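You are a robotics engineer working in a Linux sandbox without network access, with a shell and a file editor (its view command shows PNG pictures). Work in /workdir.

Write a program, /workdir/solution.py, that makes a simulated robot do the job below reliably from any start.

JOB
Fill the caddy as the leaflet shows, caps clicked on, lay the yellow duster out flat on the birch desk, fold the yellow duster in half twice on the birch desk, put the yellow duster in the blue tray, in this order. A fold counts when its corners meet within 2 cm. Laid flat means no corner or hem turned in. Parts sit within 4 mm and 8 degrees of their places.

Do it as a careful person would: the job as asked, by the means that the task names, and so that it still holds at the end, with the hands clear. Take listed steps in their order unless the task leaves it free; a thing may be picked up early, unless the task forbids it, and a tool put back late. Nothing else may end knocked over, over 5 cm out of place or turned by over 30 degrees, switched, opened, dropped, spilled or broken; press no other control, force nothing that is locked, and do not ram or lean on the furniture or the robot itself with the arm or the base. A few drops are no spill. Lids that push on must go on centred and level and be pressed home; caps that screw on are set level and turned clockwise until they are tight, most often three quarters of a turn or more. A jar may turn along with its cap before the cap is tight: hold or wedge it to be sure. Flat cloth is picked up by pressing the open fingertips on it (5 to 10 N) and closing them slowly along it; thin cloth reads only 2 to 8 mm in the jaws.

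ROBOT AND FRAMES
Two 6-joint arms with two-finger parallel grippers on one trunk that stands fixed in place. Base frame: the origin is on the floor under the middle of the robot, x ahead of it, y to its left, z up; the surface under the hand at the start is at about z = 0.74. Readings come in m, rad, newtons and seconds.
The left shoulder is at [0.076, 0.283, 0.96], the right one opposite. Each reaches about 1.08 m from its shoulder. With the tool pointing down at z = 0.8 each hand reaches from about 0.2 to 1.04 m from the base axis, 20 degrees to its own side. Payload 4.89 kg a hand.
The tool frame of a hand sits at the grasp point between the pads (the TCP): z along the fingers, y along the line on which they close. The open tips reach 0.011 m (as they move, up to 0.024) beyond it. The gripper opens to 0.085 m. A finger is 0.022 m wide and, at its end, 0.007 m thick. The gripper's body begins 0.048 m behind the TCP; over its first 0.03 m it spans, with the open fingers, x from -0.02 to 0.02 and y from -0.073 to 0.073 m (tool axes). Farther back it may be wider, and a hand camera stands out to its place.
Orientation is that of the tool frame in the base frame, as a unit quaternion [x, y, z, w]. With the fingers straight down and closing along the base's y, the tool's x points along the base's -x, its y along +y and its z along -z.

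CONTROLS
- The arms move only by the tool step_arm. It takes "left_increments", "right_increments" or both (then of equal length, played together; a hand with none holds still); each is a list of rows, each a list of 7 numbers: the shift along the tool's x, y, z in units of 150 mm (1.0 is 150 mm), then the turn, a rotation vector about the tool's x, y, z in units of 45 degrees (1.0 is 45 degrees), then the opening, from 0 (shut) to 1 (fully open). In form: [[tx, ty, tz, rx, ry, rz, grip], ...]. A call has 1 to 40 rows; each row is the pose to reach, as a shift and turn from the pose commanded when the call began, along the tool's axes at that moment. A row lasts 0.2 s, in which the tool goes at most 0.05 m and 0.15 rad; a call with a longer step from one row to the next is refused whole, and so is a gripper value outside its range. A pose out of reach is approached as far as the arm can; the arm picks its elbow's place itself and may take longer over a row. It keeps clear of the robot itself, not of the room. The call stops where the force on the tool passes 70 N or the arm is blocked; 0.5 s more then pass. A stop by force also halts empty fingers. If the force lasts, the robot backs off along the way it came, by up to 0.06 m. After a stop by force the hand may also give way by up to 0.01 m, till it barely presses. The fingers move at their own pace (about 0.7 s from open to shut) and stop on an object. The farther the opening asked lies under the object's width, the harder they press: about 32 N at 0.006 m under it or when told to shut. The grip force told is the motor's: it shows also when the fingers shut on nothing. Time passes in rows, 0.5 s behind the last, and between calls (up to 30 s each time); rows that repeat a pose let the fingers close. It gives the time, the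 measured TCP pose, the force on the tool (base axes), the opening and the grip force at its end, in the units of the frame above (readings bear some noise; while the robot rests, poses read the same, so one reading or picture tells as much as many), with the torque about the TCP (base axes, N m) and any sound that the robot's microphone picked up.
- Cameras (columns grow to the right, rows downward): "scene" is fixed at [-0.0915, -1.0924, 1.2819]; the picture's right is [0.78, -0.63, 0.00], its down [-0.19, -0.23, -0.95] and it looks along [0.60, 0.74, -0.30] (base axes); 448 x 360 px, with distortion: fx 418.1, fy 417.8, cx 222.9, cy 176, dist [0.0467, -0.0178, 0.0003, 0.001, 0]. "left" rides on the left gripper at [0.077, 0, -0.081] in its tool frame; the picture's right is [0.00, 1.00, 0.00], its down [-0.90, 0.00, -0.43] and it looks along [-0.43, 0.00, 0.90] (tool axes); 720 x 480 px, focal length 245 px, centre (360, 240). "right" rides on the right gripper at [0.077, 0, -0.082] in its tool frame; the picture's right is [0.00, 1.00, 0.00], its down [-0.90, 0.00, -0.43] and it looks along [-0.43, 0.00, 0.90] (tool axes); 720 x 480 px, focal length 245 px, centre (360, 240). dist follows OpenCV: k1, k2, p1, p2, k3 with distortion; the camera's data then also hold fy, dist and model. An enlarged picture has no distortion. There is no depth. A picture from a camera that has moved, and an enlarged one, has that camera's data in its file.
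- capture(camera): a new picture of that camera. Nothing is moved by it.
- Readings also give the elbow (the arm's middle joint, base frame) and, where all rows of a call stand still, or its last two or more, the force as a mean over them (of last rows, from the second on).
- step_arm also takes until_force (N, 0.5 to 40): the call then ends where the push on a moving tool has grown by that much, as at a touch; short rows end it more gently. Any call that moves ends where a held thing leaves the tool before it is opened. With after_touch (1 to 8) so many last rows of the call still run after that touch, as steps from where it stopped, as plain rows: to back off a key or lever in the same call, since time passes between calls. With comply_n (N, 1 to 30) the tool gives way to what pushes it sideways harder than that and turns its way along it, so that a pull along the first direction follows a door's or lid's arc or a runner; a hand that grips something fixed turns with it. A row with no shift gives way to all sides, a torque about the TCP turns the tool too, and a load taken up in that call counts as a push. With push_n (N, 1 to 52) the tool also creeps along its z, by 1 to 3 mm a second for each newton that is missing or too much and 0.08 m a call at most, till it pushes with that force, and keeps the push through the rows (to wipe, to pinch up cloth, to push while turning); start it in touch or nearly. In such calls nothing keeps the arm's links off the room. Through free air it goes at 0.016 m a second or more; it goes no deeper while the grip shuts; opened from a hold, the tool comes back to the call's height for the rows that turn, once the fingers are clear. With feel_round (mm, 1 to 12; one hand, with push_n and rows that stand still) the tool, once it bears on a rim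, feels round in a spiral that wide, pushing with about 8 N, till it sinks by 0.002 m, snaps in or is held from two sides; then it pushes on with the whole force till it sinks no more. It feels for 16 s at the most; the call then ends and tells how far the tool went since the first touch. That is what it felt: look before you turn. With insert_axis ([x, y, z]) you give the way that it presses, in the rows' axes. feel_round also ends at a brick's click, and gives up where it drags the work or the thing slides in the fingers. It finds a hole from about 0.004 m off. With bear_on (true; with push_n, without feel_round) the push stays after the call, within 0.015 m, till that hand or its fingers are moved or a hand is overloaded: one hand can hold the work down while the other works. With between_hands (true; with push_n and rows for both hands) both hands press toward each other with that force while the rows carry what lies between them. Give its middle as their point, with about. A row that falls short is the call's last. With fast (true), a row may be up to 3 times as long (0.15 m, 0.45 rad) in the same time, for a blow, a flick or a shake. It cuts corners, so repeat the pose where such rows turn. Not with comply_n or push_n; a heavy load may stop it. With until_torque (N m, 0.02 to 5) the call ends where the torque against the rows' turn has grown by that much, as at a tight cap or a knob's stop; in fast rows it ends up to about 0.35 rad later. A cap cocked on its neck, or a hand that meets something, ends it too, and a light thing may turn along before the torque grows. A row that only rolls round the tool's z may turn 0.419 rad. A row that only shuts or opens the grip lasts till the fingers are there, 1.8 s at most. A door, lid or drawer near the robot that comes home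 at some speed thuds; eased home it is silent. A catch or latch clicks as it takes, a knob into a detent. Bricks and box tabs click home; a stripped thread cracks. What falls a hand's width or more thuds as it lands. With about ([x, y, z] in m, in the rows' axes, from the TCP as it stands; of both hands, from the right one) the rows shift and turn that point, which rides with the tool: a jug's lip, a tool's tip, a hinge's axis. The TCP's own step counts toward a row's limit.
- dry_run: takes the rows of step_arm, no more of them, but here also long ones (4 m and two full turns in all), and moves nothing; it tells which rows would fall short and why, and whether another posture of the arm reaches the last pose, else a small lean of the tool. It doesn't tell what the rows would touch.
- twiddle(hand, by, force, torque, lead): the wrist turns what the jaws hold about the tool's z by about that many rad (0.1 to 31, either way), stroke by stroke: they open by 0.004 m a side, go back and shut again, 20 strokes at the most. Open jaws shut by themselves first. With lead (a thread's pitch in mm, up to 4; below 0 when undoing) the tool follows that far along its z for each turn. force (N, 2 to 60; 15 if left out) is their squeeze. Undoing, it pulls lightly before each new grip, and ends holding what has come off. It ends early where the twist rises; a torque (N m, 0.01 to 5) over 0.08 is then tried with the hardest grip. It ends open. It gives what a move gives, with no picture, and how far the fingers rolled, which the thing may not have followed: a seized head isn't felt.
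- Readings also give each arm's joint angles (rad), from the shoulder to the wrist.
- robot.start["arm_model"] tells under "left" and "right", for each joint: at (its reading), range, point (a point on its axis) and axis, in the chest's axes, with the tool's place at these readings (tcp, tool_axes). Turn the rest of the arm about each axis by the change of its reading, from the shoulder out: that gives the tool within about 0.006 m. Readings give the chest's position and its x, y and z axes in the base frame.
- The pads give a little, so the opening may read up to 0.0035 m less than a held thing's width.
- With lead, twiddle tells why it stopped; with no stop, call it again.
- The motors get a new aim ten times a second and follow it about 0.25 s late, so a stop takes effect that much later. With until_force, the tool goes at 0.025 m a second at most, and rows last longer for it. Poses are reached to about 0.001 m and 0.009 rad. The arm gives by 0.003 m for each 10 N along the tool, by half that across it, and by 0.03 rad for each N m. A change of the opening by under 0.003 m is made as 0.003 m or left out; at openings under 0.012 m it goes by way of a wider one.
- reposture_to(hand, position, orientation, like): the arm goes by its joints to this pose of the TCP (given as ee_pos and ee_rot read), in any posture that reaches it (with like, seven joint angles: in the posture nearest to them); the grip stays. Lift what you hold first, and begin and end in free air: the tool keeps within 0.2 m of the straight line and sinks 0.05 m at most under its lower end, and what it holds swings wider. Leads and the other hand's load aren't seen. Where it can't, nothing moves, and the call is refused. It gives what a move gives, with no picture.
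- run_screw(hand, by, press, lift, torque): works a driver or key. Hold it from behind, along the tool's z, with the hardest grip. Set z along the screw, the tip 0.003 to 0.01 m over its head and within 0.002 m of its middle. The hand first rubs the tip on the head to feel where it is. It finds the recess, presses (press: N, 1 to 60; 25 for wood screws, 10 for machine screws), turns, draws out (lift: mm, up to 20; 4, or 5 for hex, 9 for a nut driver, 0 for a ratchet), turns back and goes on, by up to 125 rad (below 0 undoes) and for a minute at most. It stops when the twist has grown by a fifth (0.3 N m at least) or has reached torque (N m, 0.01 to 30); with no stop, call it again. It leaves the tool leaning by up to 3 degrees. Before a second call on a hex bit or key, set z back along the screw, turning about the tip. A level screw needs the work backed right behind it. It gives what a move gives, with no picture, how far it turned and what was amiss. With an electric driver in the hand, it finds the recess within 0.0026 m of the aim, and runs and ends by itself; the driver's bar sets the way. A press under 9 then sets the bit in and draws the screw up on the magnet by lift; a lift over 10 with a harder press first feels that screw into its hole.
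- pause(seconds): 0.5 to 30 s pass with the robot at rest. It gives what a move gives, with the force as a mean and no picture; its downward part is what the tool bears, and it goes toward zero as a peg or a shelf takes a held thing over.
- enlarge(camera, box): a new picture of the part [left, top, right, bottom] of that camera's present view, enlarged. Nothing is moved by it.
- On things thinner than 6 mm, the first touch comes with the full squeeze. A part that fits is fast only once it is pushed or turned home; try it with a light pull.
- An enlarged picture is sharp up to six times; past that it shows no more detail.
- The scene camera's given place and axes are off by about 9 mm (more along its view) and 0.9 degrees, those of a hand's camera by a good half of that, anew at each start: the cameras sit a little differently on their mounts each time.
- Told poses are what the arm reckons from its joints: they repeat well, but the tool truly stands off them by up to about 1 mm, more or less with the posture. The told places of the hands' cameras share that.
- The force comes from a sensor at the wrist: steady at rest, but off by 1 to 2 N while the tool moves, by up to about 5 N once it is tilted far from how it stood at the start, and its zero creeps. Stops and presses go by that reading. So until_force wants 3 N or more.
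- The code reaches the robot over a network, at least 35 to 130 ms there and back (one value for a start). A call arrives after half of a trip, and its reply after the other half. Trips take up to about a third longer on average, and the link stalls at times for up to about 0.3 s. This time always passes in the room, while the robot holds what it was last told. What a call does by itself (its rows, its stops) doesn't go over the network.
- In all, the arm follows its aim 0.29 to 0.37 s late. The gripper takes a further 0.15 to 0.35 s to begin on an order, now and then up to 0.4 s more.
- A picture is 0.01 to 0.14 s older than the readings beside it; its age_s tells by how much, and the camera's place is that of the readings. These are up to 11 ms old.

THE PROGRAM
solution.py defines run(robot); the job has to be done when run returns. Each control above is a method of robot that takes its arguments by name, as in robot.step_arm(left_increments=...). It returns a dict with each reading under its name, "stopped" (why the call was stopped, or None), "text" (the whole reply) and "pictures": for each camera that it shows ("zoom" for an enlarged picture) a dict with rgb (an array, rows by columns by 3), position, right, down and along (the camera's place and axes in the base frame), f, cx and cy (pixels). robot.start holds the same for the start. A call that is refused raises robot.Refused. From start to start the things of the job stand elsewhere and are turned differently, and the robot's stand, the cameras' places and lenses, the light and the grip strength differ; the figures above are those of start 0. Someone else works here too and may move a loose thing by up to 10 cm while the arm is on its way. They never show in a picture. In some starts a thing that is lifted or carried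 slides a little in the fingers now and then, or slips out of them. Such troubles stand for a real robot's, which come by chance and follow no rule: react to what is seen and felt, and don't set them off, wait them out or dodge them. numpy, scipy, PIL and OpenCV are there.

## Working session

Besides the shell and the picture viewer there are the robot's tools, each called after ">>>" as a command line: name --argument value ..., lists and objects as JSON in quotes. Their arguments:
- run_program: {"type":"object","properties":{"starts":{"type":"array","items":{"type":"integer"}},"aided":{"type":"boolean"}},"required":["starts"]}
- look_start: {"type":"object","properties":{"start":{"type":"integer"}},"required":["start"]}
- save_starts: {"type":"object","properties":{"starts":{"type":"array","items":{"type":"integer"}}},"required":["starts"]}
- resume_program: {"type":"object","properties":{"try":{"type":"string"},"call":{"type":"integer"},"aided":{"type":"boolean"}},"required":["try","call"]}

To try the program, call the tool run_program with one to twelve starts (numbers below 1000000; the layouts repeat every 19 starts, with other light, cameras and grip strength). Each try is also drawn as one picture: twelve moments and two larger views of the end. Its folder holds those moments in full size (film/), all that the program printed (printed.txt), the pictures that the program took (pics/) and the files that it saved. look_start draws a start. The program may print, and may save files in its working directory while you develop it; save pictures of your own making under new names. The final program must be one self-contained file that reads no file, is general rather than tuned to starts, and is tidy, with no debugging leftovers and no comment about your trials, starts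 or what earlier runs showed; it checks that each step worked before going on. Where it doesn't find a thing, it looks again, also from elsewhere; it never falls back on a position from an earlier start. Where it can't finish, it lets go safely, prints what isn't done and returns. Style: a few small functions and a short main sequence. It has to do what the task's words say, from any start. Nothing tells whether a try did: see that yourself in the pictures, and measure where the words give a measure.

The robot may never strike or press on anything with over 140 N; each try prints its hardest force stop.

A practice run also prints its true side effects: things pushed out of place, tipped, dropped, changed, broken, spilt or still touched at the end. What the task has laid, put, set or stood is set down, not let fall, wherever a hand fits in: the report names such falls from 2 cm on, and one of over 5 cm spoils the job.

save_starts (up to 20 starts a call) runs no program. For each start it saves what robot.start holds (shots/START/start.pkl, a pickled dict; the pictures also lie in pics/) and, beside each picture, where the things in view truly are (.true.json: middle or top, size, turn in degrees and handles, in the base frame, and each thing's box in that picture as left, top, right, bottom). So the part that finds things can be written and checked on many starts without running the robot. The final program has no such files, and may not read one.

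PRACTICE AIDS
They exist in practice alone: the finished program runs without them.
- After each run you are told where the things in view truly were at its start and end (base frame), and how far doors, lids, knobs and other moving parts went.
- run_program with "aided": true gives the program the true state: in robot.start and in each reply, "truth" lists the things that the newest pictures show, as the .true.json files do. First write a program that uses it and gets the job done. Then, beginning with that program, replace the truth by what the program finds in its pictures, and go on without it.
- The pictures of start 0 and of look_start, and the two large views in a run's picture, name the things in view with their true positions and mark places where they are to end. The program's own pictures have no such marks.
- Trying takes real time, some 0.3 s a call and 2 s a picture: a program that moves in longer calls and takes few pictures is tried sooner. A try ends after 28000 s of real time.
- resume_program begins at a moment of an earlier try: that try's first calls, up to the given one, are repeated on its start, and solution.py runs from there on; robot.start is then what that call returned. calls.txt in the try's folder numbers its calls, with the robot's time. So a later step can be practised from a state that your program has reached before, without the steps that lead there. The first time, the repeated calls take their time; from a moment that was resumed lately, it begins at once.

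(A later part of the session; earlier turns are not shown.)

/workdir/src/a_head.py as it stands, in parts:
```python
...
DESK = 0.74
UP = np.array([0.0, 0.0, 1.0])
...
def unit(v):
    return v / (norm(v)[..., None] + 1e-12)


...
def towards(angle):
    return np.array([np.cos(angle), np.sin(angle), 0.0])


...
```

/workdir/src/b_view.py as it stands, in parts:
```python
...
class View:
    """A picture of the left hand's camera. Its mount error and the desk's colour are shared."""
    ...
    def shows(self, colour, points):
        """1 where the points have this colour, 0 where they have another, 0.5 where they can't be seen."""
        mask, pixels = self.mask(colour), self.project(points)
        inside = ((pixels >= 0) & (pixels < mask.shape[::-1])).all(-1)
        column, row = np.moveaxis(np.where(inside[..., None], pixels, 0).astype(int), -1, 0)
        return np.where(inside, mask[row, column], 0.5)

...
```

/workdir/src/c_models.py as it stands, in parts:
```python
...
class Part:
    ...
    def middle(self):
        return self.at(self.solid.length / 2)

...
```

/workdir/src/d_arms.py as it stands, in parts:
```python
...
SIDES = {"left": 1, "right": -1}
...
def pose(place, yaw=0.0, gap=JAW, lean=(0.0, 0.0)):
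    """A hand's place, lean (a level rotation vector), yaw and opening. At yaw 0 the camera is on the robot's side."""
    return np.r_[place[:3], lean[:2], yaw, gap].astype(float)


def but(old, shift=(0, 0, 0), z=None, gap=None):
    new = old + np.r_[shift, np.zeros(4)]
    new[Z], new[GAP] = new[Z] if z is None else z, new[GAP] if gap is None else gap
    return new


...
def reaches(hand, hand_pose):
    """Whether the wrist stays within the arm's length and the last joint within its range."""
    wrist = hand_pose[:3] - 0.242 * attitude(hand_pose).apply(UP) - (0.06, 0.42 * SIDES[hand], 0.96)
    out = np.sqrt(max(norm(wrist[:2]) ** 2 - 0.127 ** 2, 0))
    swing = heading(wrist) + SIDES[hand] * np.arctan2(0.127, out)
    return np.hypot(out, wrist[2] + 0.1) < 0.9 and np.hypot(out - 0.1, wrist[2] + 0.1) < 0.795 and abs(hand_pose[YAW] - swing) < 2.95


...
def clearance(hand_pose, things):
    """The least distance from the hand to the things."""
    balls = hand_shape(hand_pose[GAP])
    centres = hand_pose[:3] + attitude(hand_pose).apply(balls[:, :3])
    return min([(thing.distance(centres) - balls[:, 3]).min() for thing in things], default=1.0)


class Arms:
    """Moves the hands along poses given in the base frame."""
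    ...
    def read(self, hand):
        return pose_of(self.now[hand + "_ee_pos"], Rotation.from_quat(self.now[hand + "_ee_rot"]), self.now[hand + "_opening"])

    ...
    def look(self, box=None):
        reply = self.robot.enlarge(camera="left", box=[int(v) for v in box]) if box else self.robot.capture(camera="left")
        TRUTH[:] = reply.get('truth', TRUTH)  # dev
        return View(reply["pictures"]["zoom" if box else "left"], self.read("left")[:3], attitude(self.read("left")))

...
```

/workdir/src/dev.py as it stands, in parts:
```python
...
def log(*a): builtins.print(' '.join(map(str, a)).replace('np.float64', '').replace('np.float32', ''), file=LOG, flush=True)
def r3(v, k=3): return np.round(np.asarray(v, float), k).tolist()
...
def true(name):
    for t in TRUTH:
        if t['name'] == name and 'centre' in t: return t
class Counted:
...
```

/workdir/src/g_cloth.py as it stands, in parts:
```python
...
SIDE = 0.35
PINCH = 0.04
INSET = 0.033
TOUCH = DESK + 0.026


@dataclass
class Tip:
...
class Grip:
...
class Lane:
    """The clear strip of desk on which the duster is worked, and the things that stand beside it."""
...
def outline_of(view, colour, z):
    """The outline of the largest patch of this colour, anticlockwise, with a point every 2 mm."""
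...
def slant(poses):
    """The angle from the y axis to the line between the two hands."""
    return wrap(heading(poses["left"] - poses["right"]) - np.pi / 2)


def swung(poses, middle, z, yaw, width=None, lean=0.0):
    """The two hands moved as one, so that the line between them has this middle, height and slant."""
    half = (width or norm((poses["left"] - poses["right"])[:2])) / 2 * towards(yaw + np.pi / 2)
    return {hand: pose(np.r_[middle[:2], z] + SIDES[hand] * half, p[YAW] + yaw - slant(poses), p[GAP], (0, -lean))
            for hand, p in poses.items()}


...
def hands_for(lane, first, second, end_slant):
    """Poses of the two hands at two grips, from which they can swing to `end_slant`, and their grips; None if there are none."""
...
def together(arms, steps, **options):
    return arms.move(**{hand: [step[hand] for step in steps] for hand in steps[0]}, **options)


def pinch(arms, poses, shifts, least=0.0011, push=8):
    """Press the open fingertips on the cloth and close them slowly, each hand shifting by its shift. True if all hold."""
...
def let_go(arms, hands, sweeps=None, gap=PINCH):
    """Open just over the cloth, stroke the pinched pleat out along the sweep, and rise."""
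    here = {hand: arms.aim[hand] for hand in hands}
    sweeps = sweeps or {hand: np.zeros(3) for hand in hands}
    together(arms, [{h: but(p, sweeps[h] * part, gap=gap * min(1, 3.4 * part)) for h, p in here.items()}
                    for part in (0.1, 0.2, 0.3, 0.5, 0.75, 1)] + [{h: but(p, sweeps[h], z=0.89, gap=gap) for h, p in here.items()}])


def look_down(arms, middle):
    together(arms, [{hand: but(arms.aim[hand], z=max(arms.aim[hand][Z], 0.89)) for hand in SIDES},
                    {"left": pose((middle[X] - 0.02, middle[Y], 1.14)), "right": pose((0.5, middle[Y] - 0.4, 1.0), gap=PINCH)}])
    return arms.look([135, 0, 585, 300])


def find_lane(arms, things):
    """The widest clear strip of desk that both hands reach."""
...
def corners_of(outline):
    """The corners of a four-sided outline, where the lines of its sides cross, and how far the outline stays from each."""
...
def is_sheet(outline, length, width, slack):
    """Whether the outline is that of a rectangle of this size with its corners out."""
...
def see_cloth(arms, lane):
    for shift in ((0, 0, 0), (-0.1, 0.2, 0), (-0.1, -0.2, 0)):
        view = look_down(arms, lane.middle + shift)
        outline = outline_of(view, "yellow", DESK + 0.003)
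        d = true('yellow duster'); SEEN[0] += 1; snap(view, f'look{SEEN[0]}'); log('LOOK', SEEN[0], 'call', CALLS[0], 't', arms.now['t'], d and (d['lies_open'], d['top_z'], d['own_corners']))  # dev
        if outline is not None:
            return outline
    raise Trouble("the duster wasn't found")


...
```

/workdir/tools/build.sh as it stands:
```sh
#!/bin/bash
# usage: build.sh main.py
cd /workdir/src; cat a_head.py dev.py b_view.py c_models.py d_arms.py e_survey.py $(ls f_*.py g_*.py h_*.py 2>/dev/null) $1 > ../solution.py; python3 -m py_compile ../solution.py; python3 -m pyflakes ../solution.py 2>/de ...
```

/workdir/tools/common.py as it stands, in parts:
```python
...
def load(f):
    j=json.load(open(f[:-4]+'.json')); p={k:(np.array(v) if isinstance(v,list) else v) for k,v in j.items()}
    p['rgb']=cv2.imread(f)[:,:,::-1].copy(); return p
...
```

View /workdir/view/m.png

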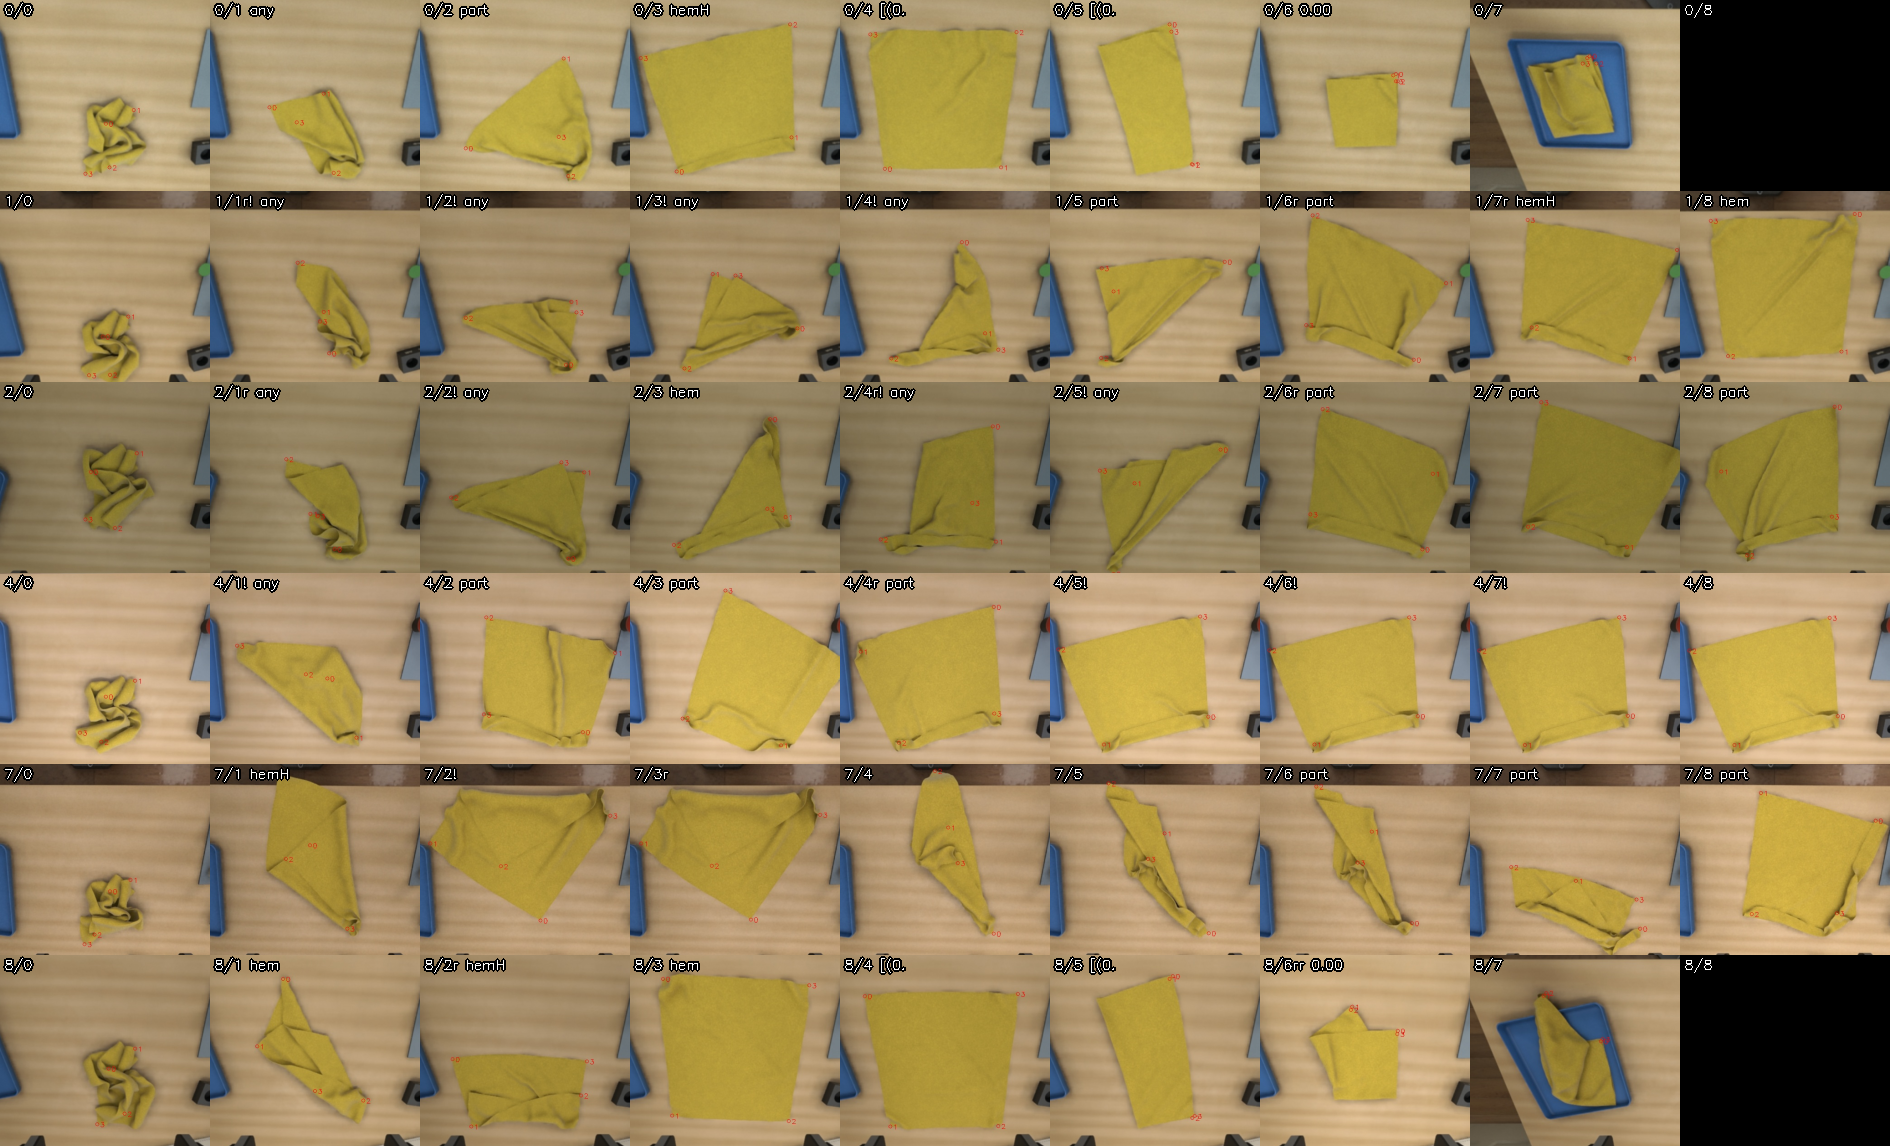

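```bash
cd /workdir; diff old/g_cloth_009.py src/g_cloth.py | head -220
```

```text
4c4,5
< PINCH = 0.03
---
> PINCH = 0.04
> INSET = 0.033
24,26c25,39
< def cloth_outline(view):
<     """The duster's outline on the desk, anticlockwise, with a point every 2 mm."""
<     mask = cv2.morphologyEx(view.mask("yellow").astype(np.uint8), cv2.MORPH_CLOSE, np.ones((5, 5)))
---
> @dataclass
> class Lane:
>     """The clear strip of desk on which the duster is worked, and the things that stand beside it."""
>     middle: np.ndarray
>     half: float
>     things: list
> 
>     def admits(self, hand, hand_pose):
>         return (abs(hand_pose[Y] - self.middle[Y]) < self.half - 0.02 and hand_pose[X] > 0.46
>                 and reaches(hand, but(hand_pose, z=0.84)) and clearance(hand_pose, self.things) > 0.005)
> 
> 
> def outline_of(view, colour, z):
>     """The outline of the largest patch of this colour, anticlockwise, with a point every 2 mm."""
>     mask = cv2.morphologyEx(view.mask(colour).astype(np.uint8), cv2.MORPH_CLOSE, np.ones((5, 5)))
30c43
<     points = view.on_plane(max(contours, key=cv2.contourArea)[:, 0] + 0.5, DESK + 0.002)
---
>     points = view.on_plane(max(contours, key=cv2.contourArea)[:, 0] + 0.5, z)
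64c77
< def pairs_of(outline, tips):
---
> def pairs_of(tips):
68c81
<         first = Grip(tip.place + 0.027 * tip.inward, tip.inward)
---
>         first = Grip(tip.place + INSET * tip.inward, tip.inward)
77c90
<                 pairs.append((2 * tip.corner + end.corner + 0.5, "hem", first, Grip(edge[-1] + 0.027 * inward, inward)))
---
>                 pairs.append((2 * tip.corner + end.corner + 0.5, "hem", first, Grip(edge[-1] + INSET * inward, inward)))
79c92
<                 pairs.append((2 * tip.corner + length, "part", first, Grip(edge[-1] - 0.015 * along + 0.024 * across, across)))
---
>                 pairs.append((2 * tip.corner + length, "part", first, Grip(edge[-1] - 0.015 * along + 0.028 * across, across)))
83c96
<                 pairs.append((1.5 * tip.corner - 0.4 - 0.5 * diagonal, "any", first, Grip(other.place + 0.027 * other.inward, other.inward)))
---
>                 pairs.append((1.5 * tip.corner - 0.4 - 0.5 * diagonal, "any", first, Grip(other.place + INSET * other.inward, other.inward)))
87,91c100,109
< def swung(poses, middle, z, yaw, width=None):
<     """The two hands moved as one, so that the line between them has this middle, height and yaw from the y axis."""
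<     line = (poses["left"] - poses["right"])[:3] * (1, 1, 0)
<     turn, half = yaw - wrap(heading(line) - np.pi / 2), (width or norm(line)) / 2 * towards(yaw + np.pi / 2)
<     return {hand: pose(np.r_[middle[:2], z] + SIDES[hand] * half, poses[hand][YAW] + turn, poses[hand][GAP]) for hand in SIDES}
---
> def slant(poses):
>     """The angle from the y axis to the line between the two hands."""
>     return wrap(heading(poses["left"] - poses["right"]) - np.pi / 2)
> 
> 
> def swung(poses, middle, z, yaw, width=None, lean=0.0):
>     """The two hands moved as one, so that the line between them has this middle, height and slant."""
>     half = (width or norm((poses["left"] - poses["right"])[:2])) / 2 * towards(yaw + np.pi / 2)
>     return {hand: pose(np.r_[middle[:2], z] + SIDES[hand] * half, p[YAW] + yaw - slant(poses), p[GAP], (0, -lean))
>             for hand, p in poses.items()}
100,101c118,125
< def hands_for(first, second, end_yaw):
<     """Poses of the two hands at two grips, from which they can swing to `end_yaw`; None if there are none."""
---
> def under_forearm(hand, place, other):
>     """Whether a hand at `other` would stand in the way of the arm that reaches to `place`."""
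>     forward, offset = unit((place - (0.06, 0.42 * SIDES[hand], 0)) * (1, 1, 0)), other - place
>     return offset @ forward < 0.08 and -SIDES[hand] * np.cross(forward, offset)[2] < 0.11 + 0.05 * (offset @ forward < -0.05)
> 
> 
> def hands_for(lane, first, second, end_slant):
>     """Poses of the two hands at two grips, from which they can swing to `end_slant`, and their grips; None if there are none."""
104,105c128
<         line = grips[0].place - grips[1].place
<         turn, choices = wrap(heading(line) - np.pi / 2), []
---
>         turn, choices = wrap(heading(grips[0].place - grips[1].place) - np.pi / 2), []
108,114c131,132
<             swing = -SIDES[hand] * 0.35
<             yaws = [y for y in yaws if reaches(hand, pose((*grip.place[:2], 0.82), y)) and abs(y + end_yaw - turn - swing) < 2.55]
<             choices.append([pose((*grip.place[:2], TOUCH + 0.003), y, PINCH) for y in yaws])
<             forward = unit((grip.place - (0.06, 0.42 * SIDES[hand], 0)) * (1, 1, 0))
<             offset = other.place - grip.place
<             if offset @ forward < 0.08 and -SIDES[hand] * np.cross(forward, offset)[2] < 0.11 + 0.05 * (offset @ forward < -0.05):
<                 choices[-1] = []
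---
>             choices.append([p for y in yaws if lane.admits(hand, p := pose((*grip.place[:2], TOUCH + 0.003), y, PINCH))
>                             and abs(y + end_slant - turn + SIDES[hand] * 0.45) < 2.65 and not under_forearm(hand, grip.place, other.place)])
119c137,138
<                     options.append((min(apart(poses), 0.06) - 0.1 * abs(turn) - 0.003 * (abs(left[YAW]) + abs(right[YAW])), poses, grips))
---
>                     worth = min(apart(poses), 0.06) - 0.1 * abs(turn) - 0.003 * (abs(left[YAW]) + abs(right[YAW]))
>                     options.append((worth, poses, dict(zip(SIDES, grips))))
127c146
< def pinch(arms, poses, shifts):
---
> def pinch(arms, poses, shifts, least=0.0011, push=8):
129c148
<     poses = dict(poses)
---
>     together(arms, [{hand: but(p, z=0.89) for hand, p in poses.items()}])
131c150
<         if not together(arms, [{h: but(p, z=0.82) for h, p in poses.items()}, poses]):
---
>         if not together(arms, [{h: but(p, z=0.8) for h, p in poses.items()}, poses]):
135c154
<                         for part in (0, 0, *np.linspace(0, 1, 9), 1)], push_n=8)
---
>                         for part in (0, 0, *np.linspace(0, 1, 9), 1)], push_n=push)
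138c157
<         poses = {h: but(p, 0.006 * shifts[h], gap=p[GAP] + 0.008) for h, p in poses.items() if arms.now[h + "_opening"] < 0.0014}
---
>         poses = {h: but(p, 0.006 * shifts[h], gap=p[GAP] + 0.008) for h, p in poses.items() if arms.now[h + "_opening"] < least}
144c163
< def let_go(arms, hands, sweeps=None):
---
> def let_go(arms, hands, sweeps=None, gap=PINCH):
148,150c167,168
<     together(arms, [{h: but(p, sweeps[h] * part, gap=gap) for h, p in here.items()}
<                     for part, gap in ((0.1, 0.014), (0.2, 0.028), (0.3, 0.04), (0.5, 0.04), (0.75, 0.04), (1, 0.04))]
<              + [{h: but(p, sweeps[h], z=0.84, gap=0.04) for h, p in here.items()}])
---
>     together(arms, [{h: but(p, sweeps[h] * part, gap=gap * min(1, 3.4 * part)) for h, p in here.items()}
>                     for part in (0.1, 0.2, 0.3, 0.5, 0.75, 1)] + [{h: but(p, sweeps[h], z=0.89, gap=gap) for h, p in here.items()}])
154,155c172,173
<     together(arms, [{hand: but(arms.aim[hand], z=max(arms.aim[hand][Z], 0.84)) for hand in SIDES},
<                     {"left": pose((middle[0] - 0.02, middle[1], 1.14)), "right": pose((0.5, middle[1] - 0.4, 1.0), gap=PINCH)}])
---
>     together(arms, [{hand: but(arms.aim[hand], z=max(arms.aim[hand][Z], 0.89)) for hand in SIDES},
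>                     {"left": pose((middle[X] - 0.02, middle[Y], 1.14)), "right": pose((0.5, middle[Y] - 0.4, 1.0), gap=PINCH)}])
159,160c177,178
< def free_square(arms):
<     """The middle of the clearest patch of desk on which the open duster is within reach."""
---
> def find_lane(arms, things):
>     """The widest clear strip of desk that both hands reach."""
162,169c180,186
<     view = arms.look()
<     grid = np.stack(np.meshgrid(np.arange(0.3, 1.0, 0.005), np.arange(-0.45, 0.6, 0.005), [DESK], indexing="ij"), -1)[:, :, 0]
<     free = ndimage.binary_closing(view.shows("birch", grid) + view.shows("yellow", grid) > 0, np.ones((3, 3))) | (grid[..., 0] > 0.82)
<     room = ndimage.distance_transform_cdt(free) * 0.005
<     within = (grid[..., 0] < 0.655) & (abs(grid[..., 1] - 0.05) < 0.15)
<     best = np.argmax(np.where(within, ndimage.uniform_filter(room, 5) - 0.1 * abs(grid[..., 0] - 0.64), -1))
<     log('square', r3(grid.reshape(-1, 3)[best]), room.flat[best])  # dev
<     return grid.reshape(-1, 3)[best]
---
>     across = np.arange(-0.35, 0.45, 0.004)
>     grid = np.stack(np.meshgrid(across, np.arange(0.47, 0.82, 0.004), [DESK], indexing="ij"), -1)[:, :, 0, [1, 0, 2]]
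>     blocked = ndimage.binary_opening(arms.look().shows("clutter", grid) == 1, np.ones((3, 3))).any(1)
>     room = ndimage.distance_transform_edt(np.r_[False, ~blocked[1:-1], False]) * 0.004
>     best = np.argmax(np.where(abs(across - 0.05) < 0.2, room, 0))
>     log('lane', round(across[best], 3), room[best])  # dev
>     return Lane(np.array([0.65, across[best], DESK]), room[best], things)
172c189
< def trail_out(arms, tips, middle):
---
> def trail_out(arms, lane, outline):
174,190c191,210
<     tips = [t for t in tips if reaches("left", pose((*t.place[:2], 0.84)))] or tips
<     tip = max(tips, key=lambda t: t.corner + 0.3 * RANDOM.random() - 0.2 * t.angle)
<     yaw = heading(tip.inward) % np.pi - np.pi / 2
<     start = pose((*(tip.place + 0.03 * tip.inward)[:2], TOUCH + 0.004), yaw, 0.04)
<     arms.move(left=[but(start, z=0.9)])
<     if pinch(arms, {"left": start}, {"left": tip.inward}):
<         y = middle[1]
<         way = ((0.34, y - 0.13, 1.16), (0.34, y - 0.13, 1.05), (middle[0], y - 0.12, 0.81), (middle[0] + 0.16, y + 0.14, TOUCH + 0.012))
<         arms.move(left=[but(arms.aim["left"], z=0.92)] + [pose(place, 0.0, 0.0) for place in way])
<     let_go(arms, ["left"])
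<     return towards(0.9)
< 
< 
< def spread(arms, poses, grips, kind, middle, yaw):
<     """Lift the duster by two grips, let it hang free in front of the desk and draw it onto the desk."""
<     together(arms, [{hand: but(poses[hand], z=0.88) for hand in SIDES}])
<     if not pinch(arms, poses, {hand: grip.inward for hand, grip in zip(SIDES, grips)}):
---
>     tips = sorted(tips_of(outline), key=lambda tip: 0.2 * tip.angle - tip.corner - 0.3 * RANDOM.random())
>     grips = [Grip(tip.place + INSET * tip.inward, tip.inward) for tip in tips] + [Grip(outline.mean(0), towards(0))]
>     for hand in SIDES:
>         for grip in grips:
>             for yaw in heading(grip.inward) % np.pi + np.array([-0.5, 0.5, -1.5]) * np.pi:
>                 if lane.admits(hand, start := pose((*grip.place[:2], TOUCH + 0.004), yaw, PINCH)):
>                     if hand == "right":
>                         arms.move(left=[pose((0.5, 0.5, 1.1))])
>                     if pinch(arms, {hand: start}, {hand: grip.inward}):
>                         way = (0.34, -0.11, 1.16), (0.34, -0.11, 1.05), (0.65, -0.1, 0.81), (0.8, 0.12, TOUCH + 0.012)
>                         arms.move(**{hand: [but(arms.aim[hand], z=0.92)] + [
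>                             pose((x, lane.middle[Y] + SIDES[hand] * y, z), 0.0, 0.0) for x, y, z in way]})
>                     let_go(arms, [hand])
>                     return towards(0.9 * SIDES[hand])
>     raise Trouble("the duster lies where no hand can take it")
> 
> 
> def spread(arms, lane, poses, grips, kind, side):
>     """Lift the duster by two grips, let it hang free and draw it out over the desk. Gives the way it was drawn."""
>     if not pinch(arms, poses, {hand: grip.inward for hand, grip in grips.items()}):
193,196c213,218
<     centre, turn = (held["left"] + held["right"])[:2] / 2, wrap(heading(held["left"] - held["right"]) - np.pi / 2)
<     front = np.array([0.35, middle[1] - 0.15 * yaw])
<     together(arms, [swung(held, centre, 0.82, turn)] + [swung(held, centre + (front - centre) * part, 0.84 + 0.3 * min(1, 1.4 * part),
<                                                               turn * (1 - part)) for part in (0.25, 0.5, 0.75, 1)])
---
>     centre, turn = (held["left"] + held["right"])[:2] / 2, slant(held)
>     homeward = kind == "hem" and sum(grip.inward for grip in grips.values()) @ towards(turn) > 0
>     top = np.array([0.84 if homeward else 0.35, lane.middle[Y] - 0.05 * side])
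>     together(arms, [swung(held, centre, 0.82, turn)] + [
>         swung(held, centre + (top - centre) * part, 0.84 + 0.29 * min(1, 1.4 * part), turn * (1 - part), lean=0.75 * part * homeward)
>         for part in (0.25, 0.5, 0.75, 1, 1, 1)])
199c221
<         together(arms, [swung(held, front, 1.14, 0, min(0.44, width + 0.12))], step=0.004, until_force=3)
---
>         together(arms, [swung(held, top, 1.13, 0, min(0.44, width + 0.12))], step=0.004, until_force=3)
201,203c223,227
<     log('HANG', kind, round(width, 3), [(arms.now[h + '_opening'], arms.now[h + '_grasp_force'], arms.now[h + '_contact_force']) for h in SIDES], true('yellow duster') and true('yellow duster')['own_corners'])  # dev
```

```bash
cd /workdir; cat src/x1.py; python - <<'E'
import json,glob,numpy as np
for s in range(19):
    f=sorted(glob.glob(f'shots/{s}/pics/*scene.true.json'))[0]
    d=json.load(open(f)); L=d if isinstance(d,list) else d.get('things',d)
    if s==0: print([ (t['name'], {k:v for k,v in t.items() if k in('size','top','lies_open')}) for t in L])
    o=[]
    for t in L:
        if any(w in t['name'] for w in('leaf','duster','tray','caddy')) and 'centre' in t: o.append((t['name'][-7:],np.round(t['centre'],2).tolist(),t.get('yaw')))
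    print(s,o)
E
grep -h '^lane' runs/015_*/log.txt | paste -sd' '; grep -h LOOK runs/015_start8/log.txt | cut -c1-60; sed -n 1,60p src/c_models.py | grep -n "def \|class " 
```

```text
def run(robot):
    arms = Arms(Counted(robot)); park(arms)
    caddy = meet_caddy(arms); t = true('cleaning caddy')
    log('CADDY', r3(caddy.middle), round(np.degrees(caddy.yaw), 1), t and (t['centre'], t['yaw']))
    parts = survey(arms, caddy, caddy.middle - (0.12, 0, 0))
    for solid, p in parts.items(): log('PART', solid.name, r3(p.middle, 4), round(np.degrees(p.tilt)))
    for solid in (MISTER, TUBE, BLUE_CAP, GREEN_CAP):
        if solid in parts and (solid in (BLUE_CAP, GREEN_CAP)):
            for yaw in (-0.8, 0.8):
                arms.move(left=[pose((*parts[solid].middle[:2], 0.9), yaw)] * 2); arms.look_at(parts[solid].middle, 0.13)
    lay_flat(arms, free_square(arms), 6)
[('cleaning caddy', {'size': [0.196, 0.06, 0.034]}), ('mister bottle', {'size': [0.037, 0.037, 0.106]}), ('swab tube', {'size': [0.027, 0.027, 0.081]}), ('dusting brush', {'size': [0.018, 0.018, 0.112]}), ('air blower', {'size': [0.047, 0.047, 0.118]}), ('mister cap', {'size': [0.026, 0.026, 0.028]}), ('tube cap', {'size': [0.029, 0.029, 0.022]}), ('yellow duster', {'lies_open': 0.21}), ('blue tray', {'top': [0.586, -0.22, 0.744], 'size': [0.246, 0.246]}), ('blue tray', {'size': [0.252, 0.252, 0.028]}), ('bottle board', {'size': [0.2, 0.17, 0.028]})]
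0 [('g caddy', [0.75, 0.49, 0.76], -83.0), (' duster', [0.72, 0.16, 0.76], None), ('ue tray', [0.59, -0.22, 0.75], -91.0)]
1 [('g caddy', [0.8, 0.48, 0.76], -72.0), (' duster', [0.79, 0.14, 0.76], None), ('ue tray', [0.68, -0.24, 0.75], -88.0)]
2 [('g caddy', [0.71, 0.38, 0.76], -91.0), (' duster', [0.64, 0.06, 0.76], None), ('ue tray', [0.66, -0.37, 0.75], -119.0)]
3 [('g caddy', [0.74, 0.48, 0.76], -107.0), (' duster', [0.66, 0.1, 0.76], None), ('ue tray', [0.65, -0.3, 0.75], -69.0)]
4 [('g caddy', [0.75, 0.46, 0.76], -87.0), (' duster', [0.73, 0.1, 0.76], None), ('ue tray', [0.6, -0.28, 0.75], -97.0)]
5 [('g caddy', [0.73, 0.46, 0.76], -76.0), (' duster', [0.7, 0.1, 0.76], None), ('ue tray', [0.56, -0.27, 0.75], -97.0), ('leaflet', [0.98, 0.31, 0.87], -103.0)]
6 [('g caddy', [0.76, 0.46, 0.76], 112.0), (' duster', [0.72, 0.04, 0.76], None), ('ue tray', [0.56, -0.32, 0.75], -89.0)]
7 [('g caddy', [0.78, 0.48, 0.76], 82.0), (' duster', [0.75, 0.08, 0.76], None), ('ue tray', [0.68, -0.31, 0.75], -98.0), ('leaflet', [1.06, 0.32, 0.87], -106.0)]
8 [('g caddy', [0.74, 0.42, 0.76], -99.0), (' duster', [0.71, 0.11, 0.76], None), ('ue tray', [0.62, -0.31, 0.75], -80.0)]
9 [('g caddy', [0.73, 0.55, 0.76], -86.0), (' duster', [0.64, 0.15, 0.76], None), ('ue tray', [0.59, -0.26, 0.75], -68.0)]
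10 [('g caddy', [0.8, 0.32, 0.76], -61.0), (' duster', [0.68, -0.01, 0.76], None), ('ue tray', [0.62, -0.38, 0.75], -88.0), ('leaflet', [1.04, 0.3, 0.87], -79.0)]
11 [('g caddy', [0.73, 0.48, 0.76], -109.0), (' duster', [0.73, 0.15, 0.76], None), ('ue tray', [0.6, -0.23, 0.75], -95.0)]
12 [('g caddy', [0.74, 0.44, 0.76], -67.0), (' duster', [0.67, 0.11, 0.76], None), ('ue tray', [0.6, -0.28, 0.75], -80.0), ('leaflet', [1.04, 0.34, 0.87], -86.0)]
13 [('g caddy', [0.73, 0.48, 0.76], 58.0), (' duster', [0.69, 0.09, 0.76], None), ('ue tray', [0.63, -0.31, 0.75], -107.0), ('leaflet', [0.98, 0.4, 0.87], -73.0)]
14 [('g caddy', [0.74, 0.51, 0.76], -50.0), (' duster', [0.69, 0.11, 0.76], None), ('ue tray', [0.62, -0.28, 0.75], -78.0)]
15 [('g caddy', [0.74, 0.45, 0.76], 54.0), (' duster', [0.66, 0.05, 0.76], None), ('ue tray', [0.56, -0.34, 0.75], -89.0), ('leaflet', [1.06, 0.27, 0.87], -82.0)]
16 [('g caddy', [0.8, 0.46, 0.76], 72.0), (' duster', [0.73, 0.03, 0.76], None), ('ue tray', [0.72, -0.39, 0.75], -88.0), ('leaflet', [1.05, 0.34, 0.87], -87.0)]
17 [('g caddy', [0.71, 0.5, 0.76], 96.0), (' duster', [0.71, 0.09, 0.76], None), ('ue tray', [0.64, -0.33, 0.75], -91.0), ('leaflet', [1.0, 0.4, 0.87], -79.0)]
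18 [('g caddy', [0.74, 0.38, 0.76], -98.0), (' duster', [0.71, 0.06, 0.76], None), ('ue tray', [0.65, -0.37, 0.75], -88.0)]
lane 0.134 0.228 lane 0.122 0.24 lane -0.018 0.23600000000000002 lane 0.13 0.232 lane 0.086 0.22 lane 0.078 0.23600000000000002 lane -0.002 0.264 lane 0.05 0.26 lane 0.026 0.23600000000000002 lane 0.082 0.228 lane 0.066 0.244 lane 0.07 0.24
LOOK 0 call 18 t 21.4 (0.27, 0.806, [[0.661, 0.079, 0.741], 
LOOK 1 call 26 t 43.0 (0.32, 0.779, [[0.465, 0.001, 0.752], 
LOOK 2 call 35 t 65.8 (0.53, 0.773, [[0.635, -0.118, 0.741],
LOOK 3 call 47 t 92.1 (0.97, 0.762, [[0.461, -0.088, 0.741],
LOOK 4 call 56 t 116.7 (0.98, 0.753, [[0.493, -0.11, 0.747],
LOOK 5 call 66 t 151.3 (0.5, 0.755, [[0.458, 0.11, 0.744], [
LOOK 6 call 75 t 183.5 (0.3, 0.77, [[0.567, 0.152, 0.744], [
3:class Solid:
6:    def __init__(self, name, key, profile):
21:    def skin(self, feet, axes, grown=0.0):
27:    def radius(self, height):
32:class Part:
38:    def tilt(self):
42:    def middle(self):
45:    def at(self, height):
48:    def nudged(self, change):
53:    def hull(self, grown=0.0):
56:    def holds(self, points):
60:    def distance(self, points):
```

```bash
cd /workdir; cp src/g_cloth.py old/g_cloth_015.py; python - <<'E'
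s=open('src/g_cloth.py').read()
def cut(s,a,b,new):
    i=s.index(a); j=s.index(b,i); return s[:i]+new+s[j:]
s=s.replace('''TOUCH = DESK + 0.026
''','''TOUCH = DESK + 0.026
CELL = 0.005
GRID = np.stack(np.meshgrid(np.arange(0.37, 0.95, CELL), np.arange(-0.5, 0.7, CELL), [DESK], indexing="ij"), -1)[:, :, 0]
''',1)
s=cut(s,'@dataclass\nclass Lane','def outline_of','''class Lane:
    """The clear strip of desk on which the duster is worked, and what stands beside it."""

    def __init__(self, things):
        self.things, self.blocked = things, np.zeros(GRID.shape[:2], bool)
        self.middle, self.room = np.array([0.63, 0.06, DESK]), None

    def update(self, view):
        hidden = ndimage.binary_dilation(view.shows("yellow", GRID) > 0, iterations=3)
        self.blocked = np.where(hidden, self.blocked, ndimage.binary_opening(view.shows("birch", GRID) == 0, np.ones((3, 3))))
        self.room = ndimage.distance_transform_edt(~self.blocked) * CELL
        xs, ys = GRID[:, 0, X], GRID[0, :, Y]
        across = ndimage.distance_transform_edt(~self.blocked[(xs > 0.48) & (xs < 0.82)].any(0))
        best = np.argmax(across * (abs(ys - 0.06) < 0.13))
        edge = max(0.4, xs[(xs < 0.48) & self.blocked[:, best]].max(initial=0))
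        self.middle = np.array([edge + 0.205, ys[best], DESK])
        log('lane', r3(self.middle), across[best] * CELL)  # dev

    def distance(self, points):
        """Whatever is neither bare desk nor duster counts as 3 cm high."""
        cells = (points[:, :2] - GRID[0, 0, :2]).T / CELL
        return np.hypot(ndimage.map_coordinates(self.room, cells, order=1), np.maximum(points[:, Z] - DESK - 0.03, 0))

    def admits(self, hand, hand_pose):
        return reaches(hand, but(hand_pose, z=0.84)) and clearance(hand_pose, [self, *self.things]) > 0.005


''')
s=cut(s,'def look_down','def trail_out','''def look_down(arms, middle):
    together(arms, [{hand: but(arms.aim[hand], z=max(arms.aim[hand][Z], 0.89)) for hand in SIDES},
                    {"left": pose((middle[X] - 0.02, middle[Y], 1.14)), "right": pose((0.5, middle[Y] - 0.4, 1.0), gap=PINCH)}])
    return arms.look([144, 0, 576, 288])


''')
s=s.replace('''        outline = outline_of(view, "yellow", DESK + 0.003)
''','''        lane.update(view)
        outline = outline_of(view, "yellow", DESK + 0.003)
''')
open('src/g_cloth.py','w').write(s)
E
cat > src/x4.py <<'E'
def closeup(arms, tag):
    v = arms.look([240, 220, 480, 380]); SEEN[0] += 1; cv2.imwrite(f'c{SEEN[0]:02d}_{tag}.jpg', v.rgb[:, :, ::-1]); log('CLOSE', tag, true('yellow duster')['own_corners'])
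def hem_lay(arms, lane, c, s, back, drag, wide, push):
    mid = c.mean(0); two = sorted(c, key=lambda p: -s * p[X])[:2]
    grips = [Grip(p + INSET * unit(mid - p), unit(mid - p)) for p in two]
    poses, grips = hands_for(lane, *grips, 0)
    if not pinch(arms, poses, {h: g.inward for h, g in grips.items()}, 0.0017): return let_go(arms, SIDES)
    held = dict(arms.aim); centre, turn = (held["left"] + held["right"])[:2] / 2, slant(held); homeward = s < 0
    drawn = s * towards(0); top = lane.middle - 0.195 * drawn; end = lane.middle + 0.14 * drawn
    closeup(arms, 'pinched')
    together(arms, [swung(held, centre, 0.82, turn)] + [swung(held, centre + (top[:2] - centre) * part, 0.84 + 0.29 * min(1, 1.4 * part), turn * (1 - part), lean=0.75 * part * homeward) for part in (0.25, 0.5, 0.75, 1, 1, 1)])
    together(arms, [swung(held, top, 1.09, 0, None, 0.75 * homeward), swung(held, end - 0.08 * drawn, 0.82, 0), swung(held, end + (back - drag) * drawn, TOUCH + 0.02, 0)])
    closeup(arms, 'low')
    together(arms, [swung(held, end - drag * drawn, TOUCH + 0.002, 0)], step=0.008)
    closeup(arms, 'down')
    here = dict(arms.aim); out = {h: -Rotation.from_rotvec(-turn * UP).apply(g.inward) for h, g in grips.items()}
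    together(arms, [{h: but(p, (out[h] * wide / 2 + drag * drawn) * part, gap=wide * part) for h, p in here.items()} for part in (0, 0, *np.linspace(0, 1, 9), 1)], push_n=push)
    together(arms, [{h: but(arms.aim[h], 0.03 * UP) for h in SIDES}])
    closeup(arms, 'free')
def run(robot):
    View.mount = np.array([0.0050327,-0.00147472,-0.0027848,-0.00075358,-0.00411312,-0.00238079]); View.birch = np.array([175,155.4,122.4])
    arms = Arms(Counted(robot)); lane = Lane([]); lane.middle[1] = 0.13
    try:
        for s, back, drag, wide, push in ((1, 0.012, 0.012, 0.046, 5), (-1, 0.012, 0.012, 0.046, 5), (1, 0.0, 0.0, 0.046, 5), (-1, 0.0, 0.0, 0.046, 5)):
            o = see_cloth(arms, lane); is_sheet(o, SIDE, SIDE, 0.014)
            hem_lay(arms, lane, corners_of(o)[0], s, back, drag, wide, push)
        o = see_cloth(arms, lane); is_sheet(o, SIDE, SIDE, 0.014)
    except Exception:
        import traceback; log(traceback.format_exc())
E
tools/build.sh x4.py; cat tools/mont.py
```

```text
import sys,cv2,numpy as np
def mont(files,out,cols=3,scale=1.0,labels=None):
    ims=[]
    for i,f in enumerate(files):
        im=cv2.imread(f) if isinstance(f,str) else f.copy()
        im=cv2.resize(im,None,fx=scale,fy=scale,interpolation=cv2.INTER_AREA if scale<1 else cv2.INTER_CUBIC)
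        lab=labels[i] if labels else (f[-28:] if isinstance(f,str) else str(i))
        cv2.putText(im,lab,(4,14),cv2.FONT_HERSHEY_SIMPLEX,0.45,(0,0,0),3);cv2.putText(im,lab,(4,14),cv2.FONT_HERSHEY_SIMPLEX,0.45,(255,255,255),1)
        ims.append(im)
    h=max(i.shape[0] for i in ims);w=max(i.shape[1] for i in ims)
    rows=(len(ims)+cols-1)//cols
    M=np.zeros((rows*h,cols*w,3),np.uint8)
    for i,im in enumerate(ims):
        M[i//cols*h:i//cols*h+im.shape[0],i%cols*w:i%cols*w+im.shape[1]]=im
    cv2.imwrite(out,M)
if __name__=='__main__':
    mont(sys.argv[4:],sys.argv[1],int(sys.argv[2]),float(sys.argv[3]))
```

>>> resume_program --try "009_start0" --call 51 --aided true

```text
start 0: the program ran to its end; ended at 212 s after 62 calls; force stops 0; side effects: none; picture: runs/019_start0/film.png
truly, at the start (base frame, m): cleaning caddy middle [0.747, 0.487, 0.757], turned -83.0 degrees; mister bottle middle [0.485, 0.463, 0.799], turned -169.0 degrees; swab tube middle [0.562, 0.533, 0.786], turned -172.0 degrees; dusting brush middle [0.597, 0.462, 0.802], turned -90.0 degrees; air blower middle [0.691, 0.528, 0.784], turned 111.0 degrees; mister cap middle [0.477, 0.529, 0.76], turned -55.0 degrees; tube cap middle [0.458, 0.399, 0.755], turned -103.0 degrees; yellow duster middle [0.721, 0.159, 0.758], its own corners [[0.677, 0.141, 0.741], [0.635, 0.211, 0.764], [0.811, 0.152, 0.744], [0.834, 0.077, 0.742]], 21% lying open; blue tray top [0.586, -0.22, 0.744], turned -91.0 degrees; blue tray middle [0.586, -0.22, 0.754], turned -91.0 degrees; bottle board middle [0.549, 0.462, 0.754], turned -90.0 degrees
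truly, at the end (base frame, m): cleaning caddy middle [0.747, 0.487, 0.757], turned -83.0 degrees; mister bottle middle [0.485, 0.463, 0.799], turned -169.0 degrees; swab tube middle [0.562, 0.533, 0.786], turned -172.0 degrees; dusting brush middle [0.597, 0.462, 0.802], turned -90.0 degrees; air blower middle [0.691, 0.528, 0.784], turned 111.0 degrees; mister cap middle [0.477, 0.529, 0.76], turned -55.0 degrees; tube cap middle [0.458, 0.399, 0.755], turned -103.0 degrees; yellow duster middle [0.605, 0.135, 0.741], its own corners [[0.467, -0.009, 0.741], [0.782, -0.036, 0.742], [0.781, 0.316, 0.741], [0.428, 0.309, 0.744]], 97% lying open; birch desk top [0.799, 0.137, 0.74], turned 90.0 degrees; blue tray top [0.586, -0.22, 0.744], turned -91.0 degrees; blue tray middle [0.586, -0.22, 0.754], turned -91.0 degrees
[ WARN:0@37.630] global loadsave.cpp:1063 imwrite_ Unsupported depth image for selected encoder is fallbacked to CV_8U.
```

```bash
cd /workdir; python tools/mont.py view/m.png 5 0.52 $(ls runs/019_start0/*.jpg | awk -F/ '{f=$3; n=f; gsub(/[^0-9]/,"",n); print n+0, $0}' | sort -n | cut -d' ' -f2) 2>/dev/null; grep -E "^(sheet|LOOK|PINCH|lane|Trace)" runs/019_start0/log.txt | cut -c1-150
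```

```text
lane [0.605, 0.135, 0.74] 0.23
LOOK 0 call 2 t 106.9 (0.99, 0.754, [[0.469, -0.021, 0.741], [0.82, -0.029, 0.741], [0.826, 0.319, 0.744], [0.487, 0.33, 0.754]])
sheet [0.355, 0.352, 0.354, 0.353] [0.003, 0.007, 0.007, 0.008] 1.016 [[0.464, -0.016], [0.819, -0.034], [0.832, 0.318], [0.478, 0.337]]
PINCH 0 [('l', 0.0024, 6.7), ('r', 0.0024, 32.0)]
lane [0.605, 0.135, 0.74] 0.23
LOOK 5 call 17 t 134.5 (1.0, 0.754, [[0.434, -0.031, 0.741], [0.789, -0.033, 0.742], [0.788, 0.319, 0.741], [0.446, 0.319, 0.754]])
sheet [0.356, 0.355, 0.352, 0.35] [0.004, 0.005, 0.003, 0.007] 1.017 [[0.429, -0.026], [0.784, -0.037], [0.789, 0.318], [0.437, 0.324]]
PINCH 0 [('l', 0.0024, 31.8), ('r', 0.0019, 31.5)]
lane [0.605, 0.135, 0.74] 0.23
LOOK 10 call 32 t 159.4 (1.0, 0.755, [[0.429, -0.05, 0.743], [0.779, -0.044, 0.742], [0.776, 0.306, 0.741], [0.432, 0.303, 0.744]])
sheet [0.355, 0.352, 0.353, 0.35] [0.005, 0.003, 0.004, 0.006] 1.012 [[0.422, -0.048], [0.775, -0.046], [0.778, 0.306], [0.428, 0.307]]
PINCH 0 [('l', 0.0024, 10.5), ('r', 0.0024, 31.5)]
lane [0.605, 0.135, 0.74] 0.23
LOOK 15 call 47 t 185.8 (0.99, 0.749, [[0.437, -0.048, 0.741], [0.788, -0.035, 0.741], [0.782, 0.316, 0.741], [0.43, 0.303, 0.747]])
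sheet [0.356, 0.352, 0.352, 0.354] [0.007, 0.006, 0.001, 0.004] 1.019 [[0.429, -0.046], [0.785, -0.042], [0.78, 0.311], [0.427, 0.308]]
PINCH 0 [('l', 0.0024, 31.2), ('r', 0.0019, 31.3)]
lane [0.605, 0.135, 0.74] 0.23
LOOK 20 call 62 t 211.7 (0.97, 0.755, [[0.467, -0.009, 0.741], [0.782, -0.036, 0.742], [0.781, 0.316, 0.741], [0.428, 0.309, 0.744]])
sheet [0.356, 0.354, 0.348, 0.353] [0.028, 0.006, 0.001, 0.007] 1.01 [[0.431, -0.04], [0.779, -0.042], [0.78, 0.312], [0.424, 0.314]]
```

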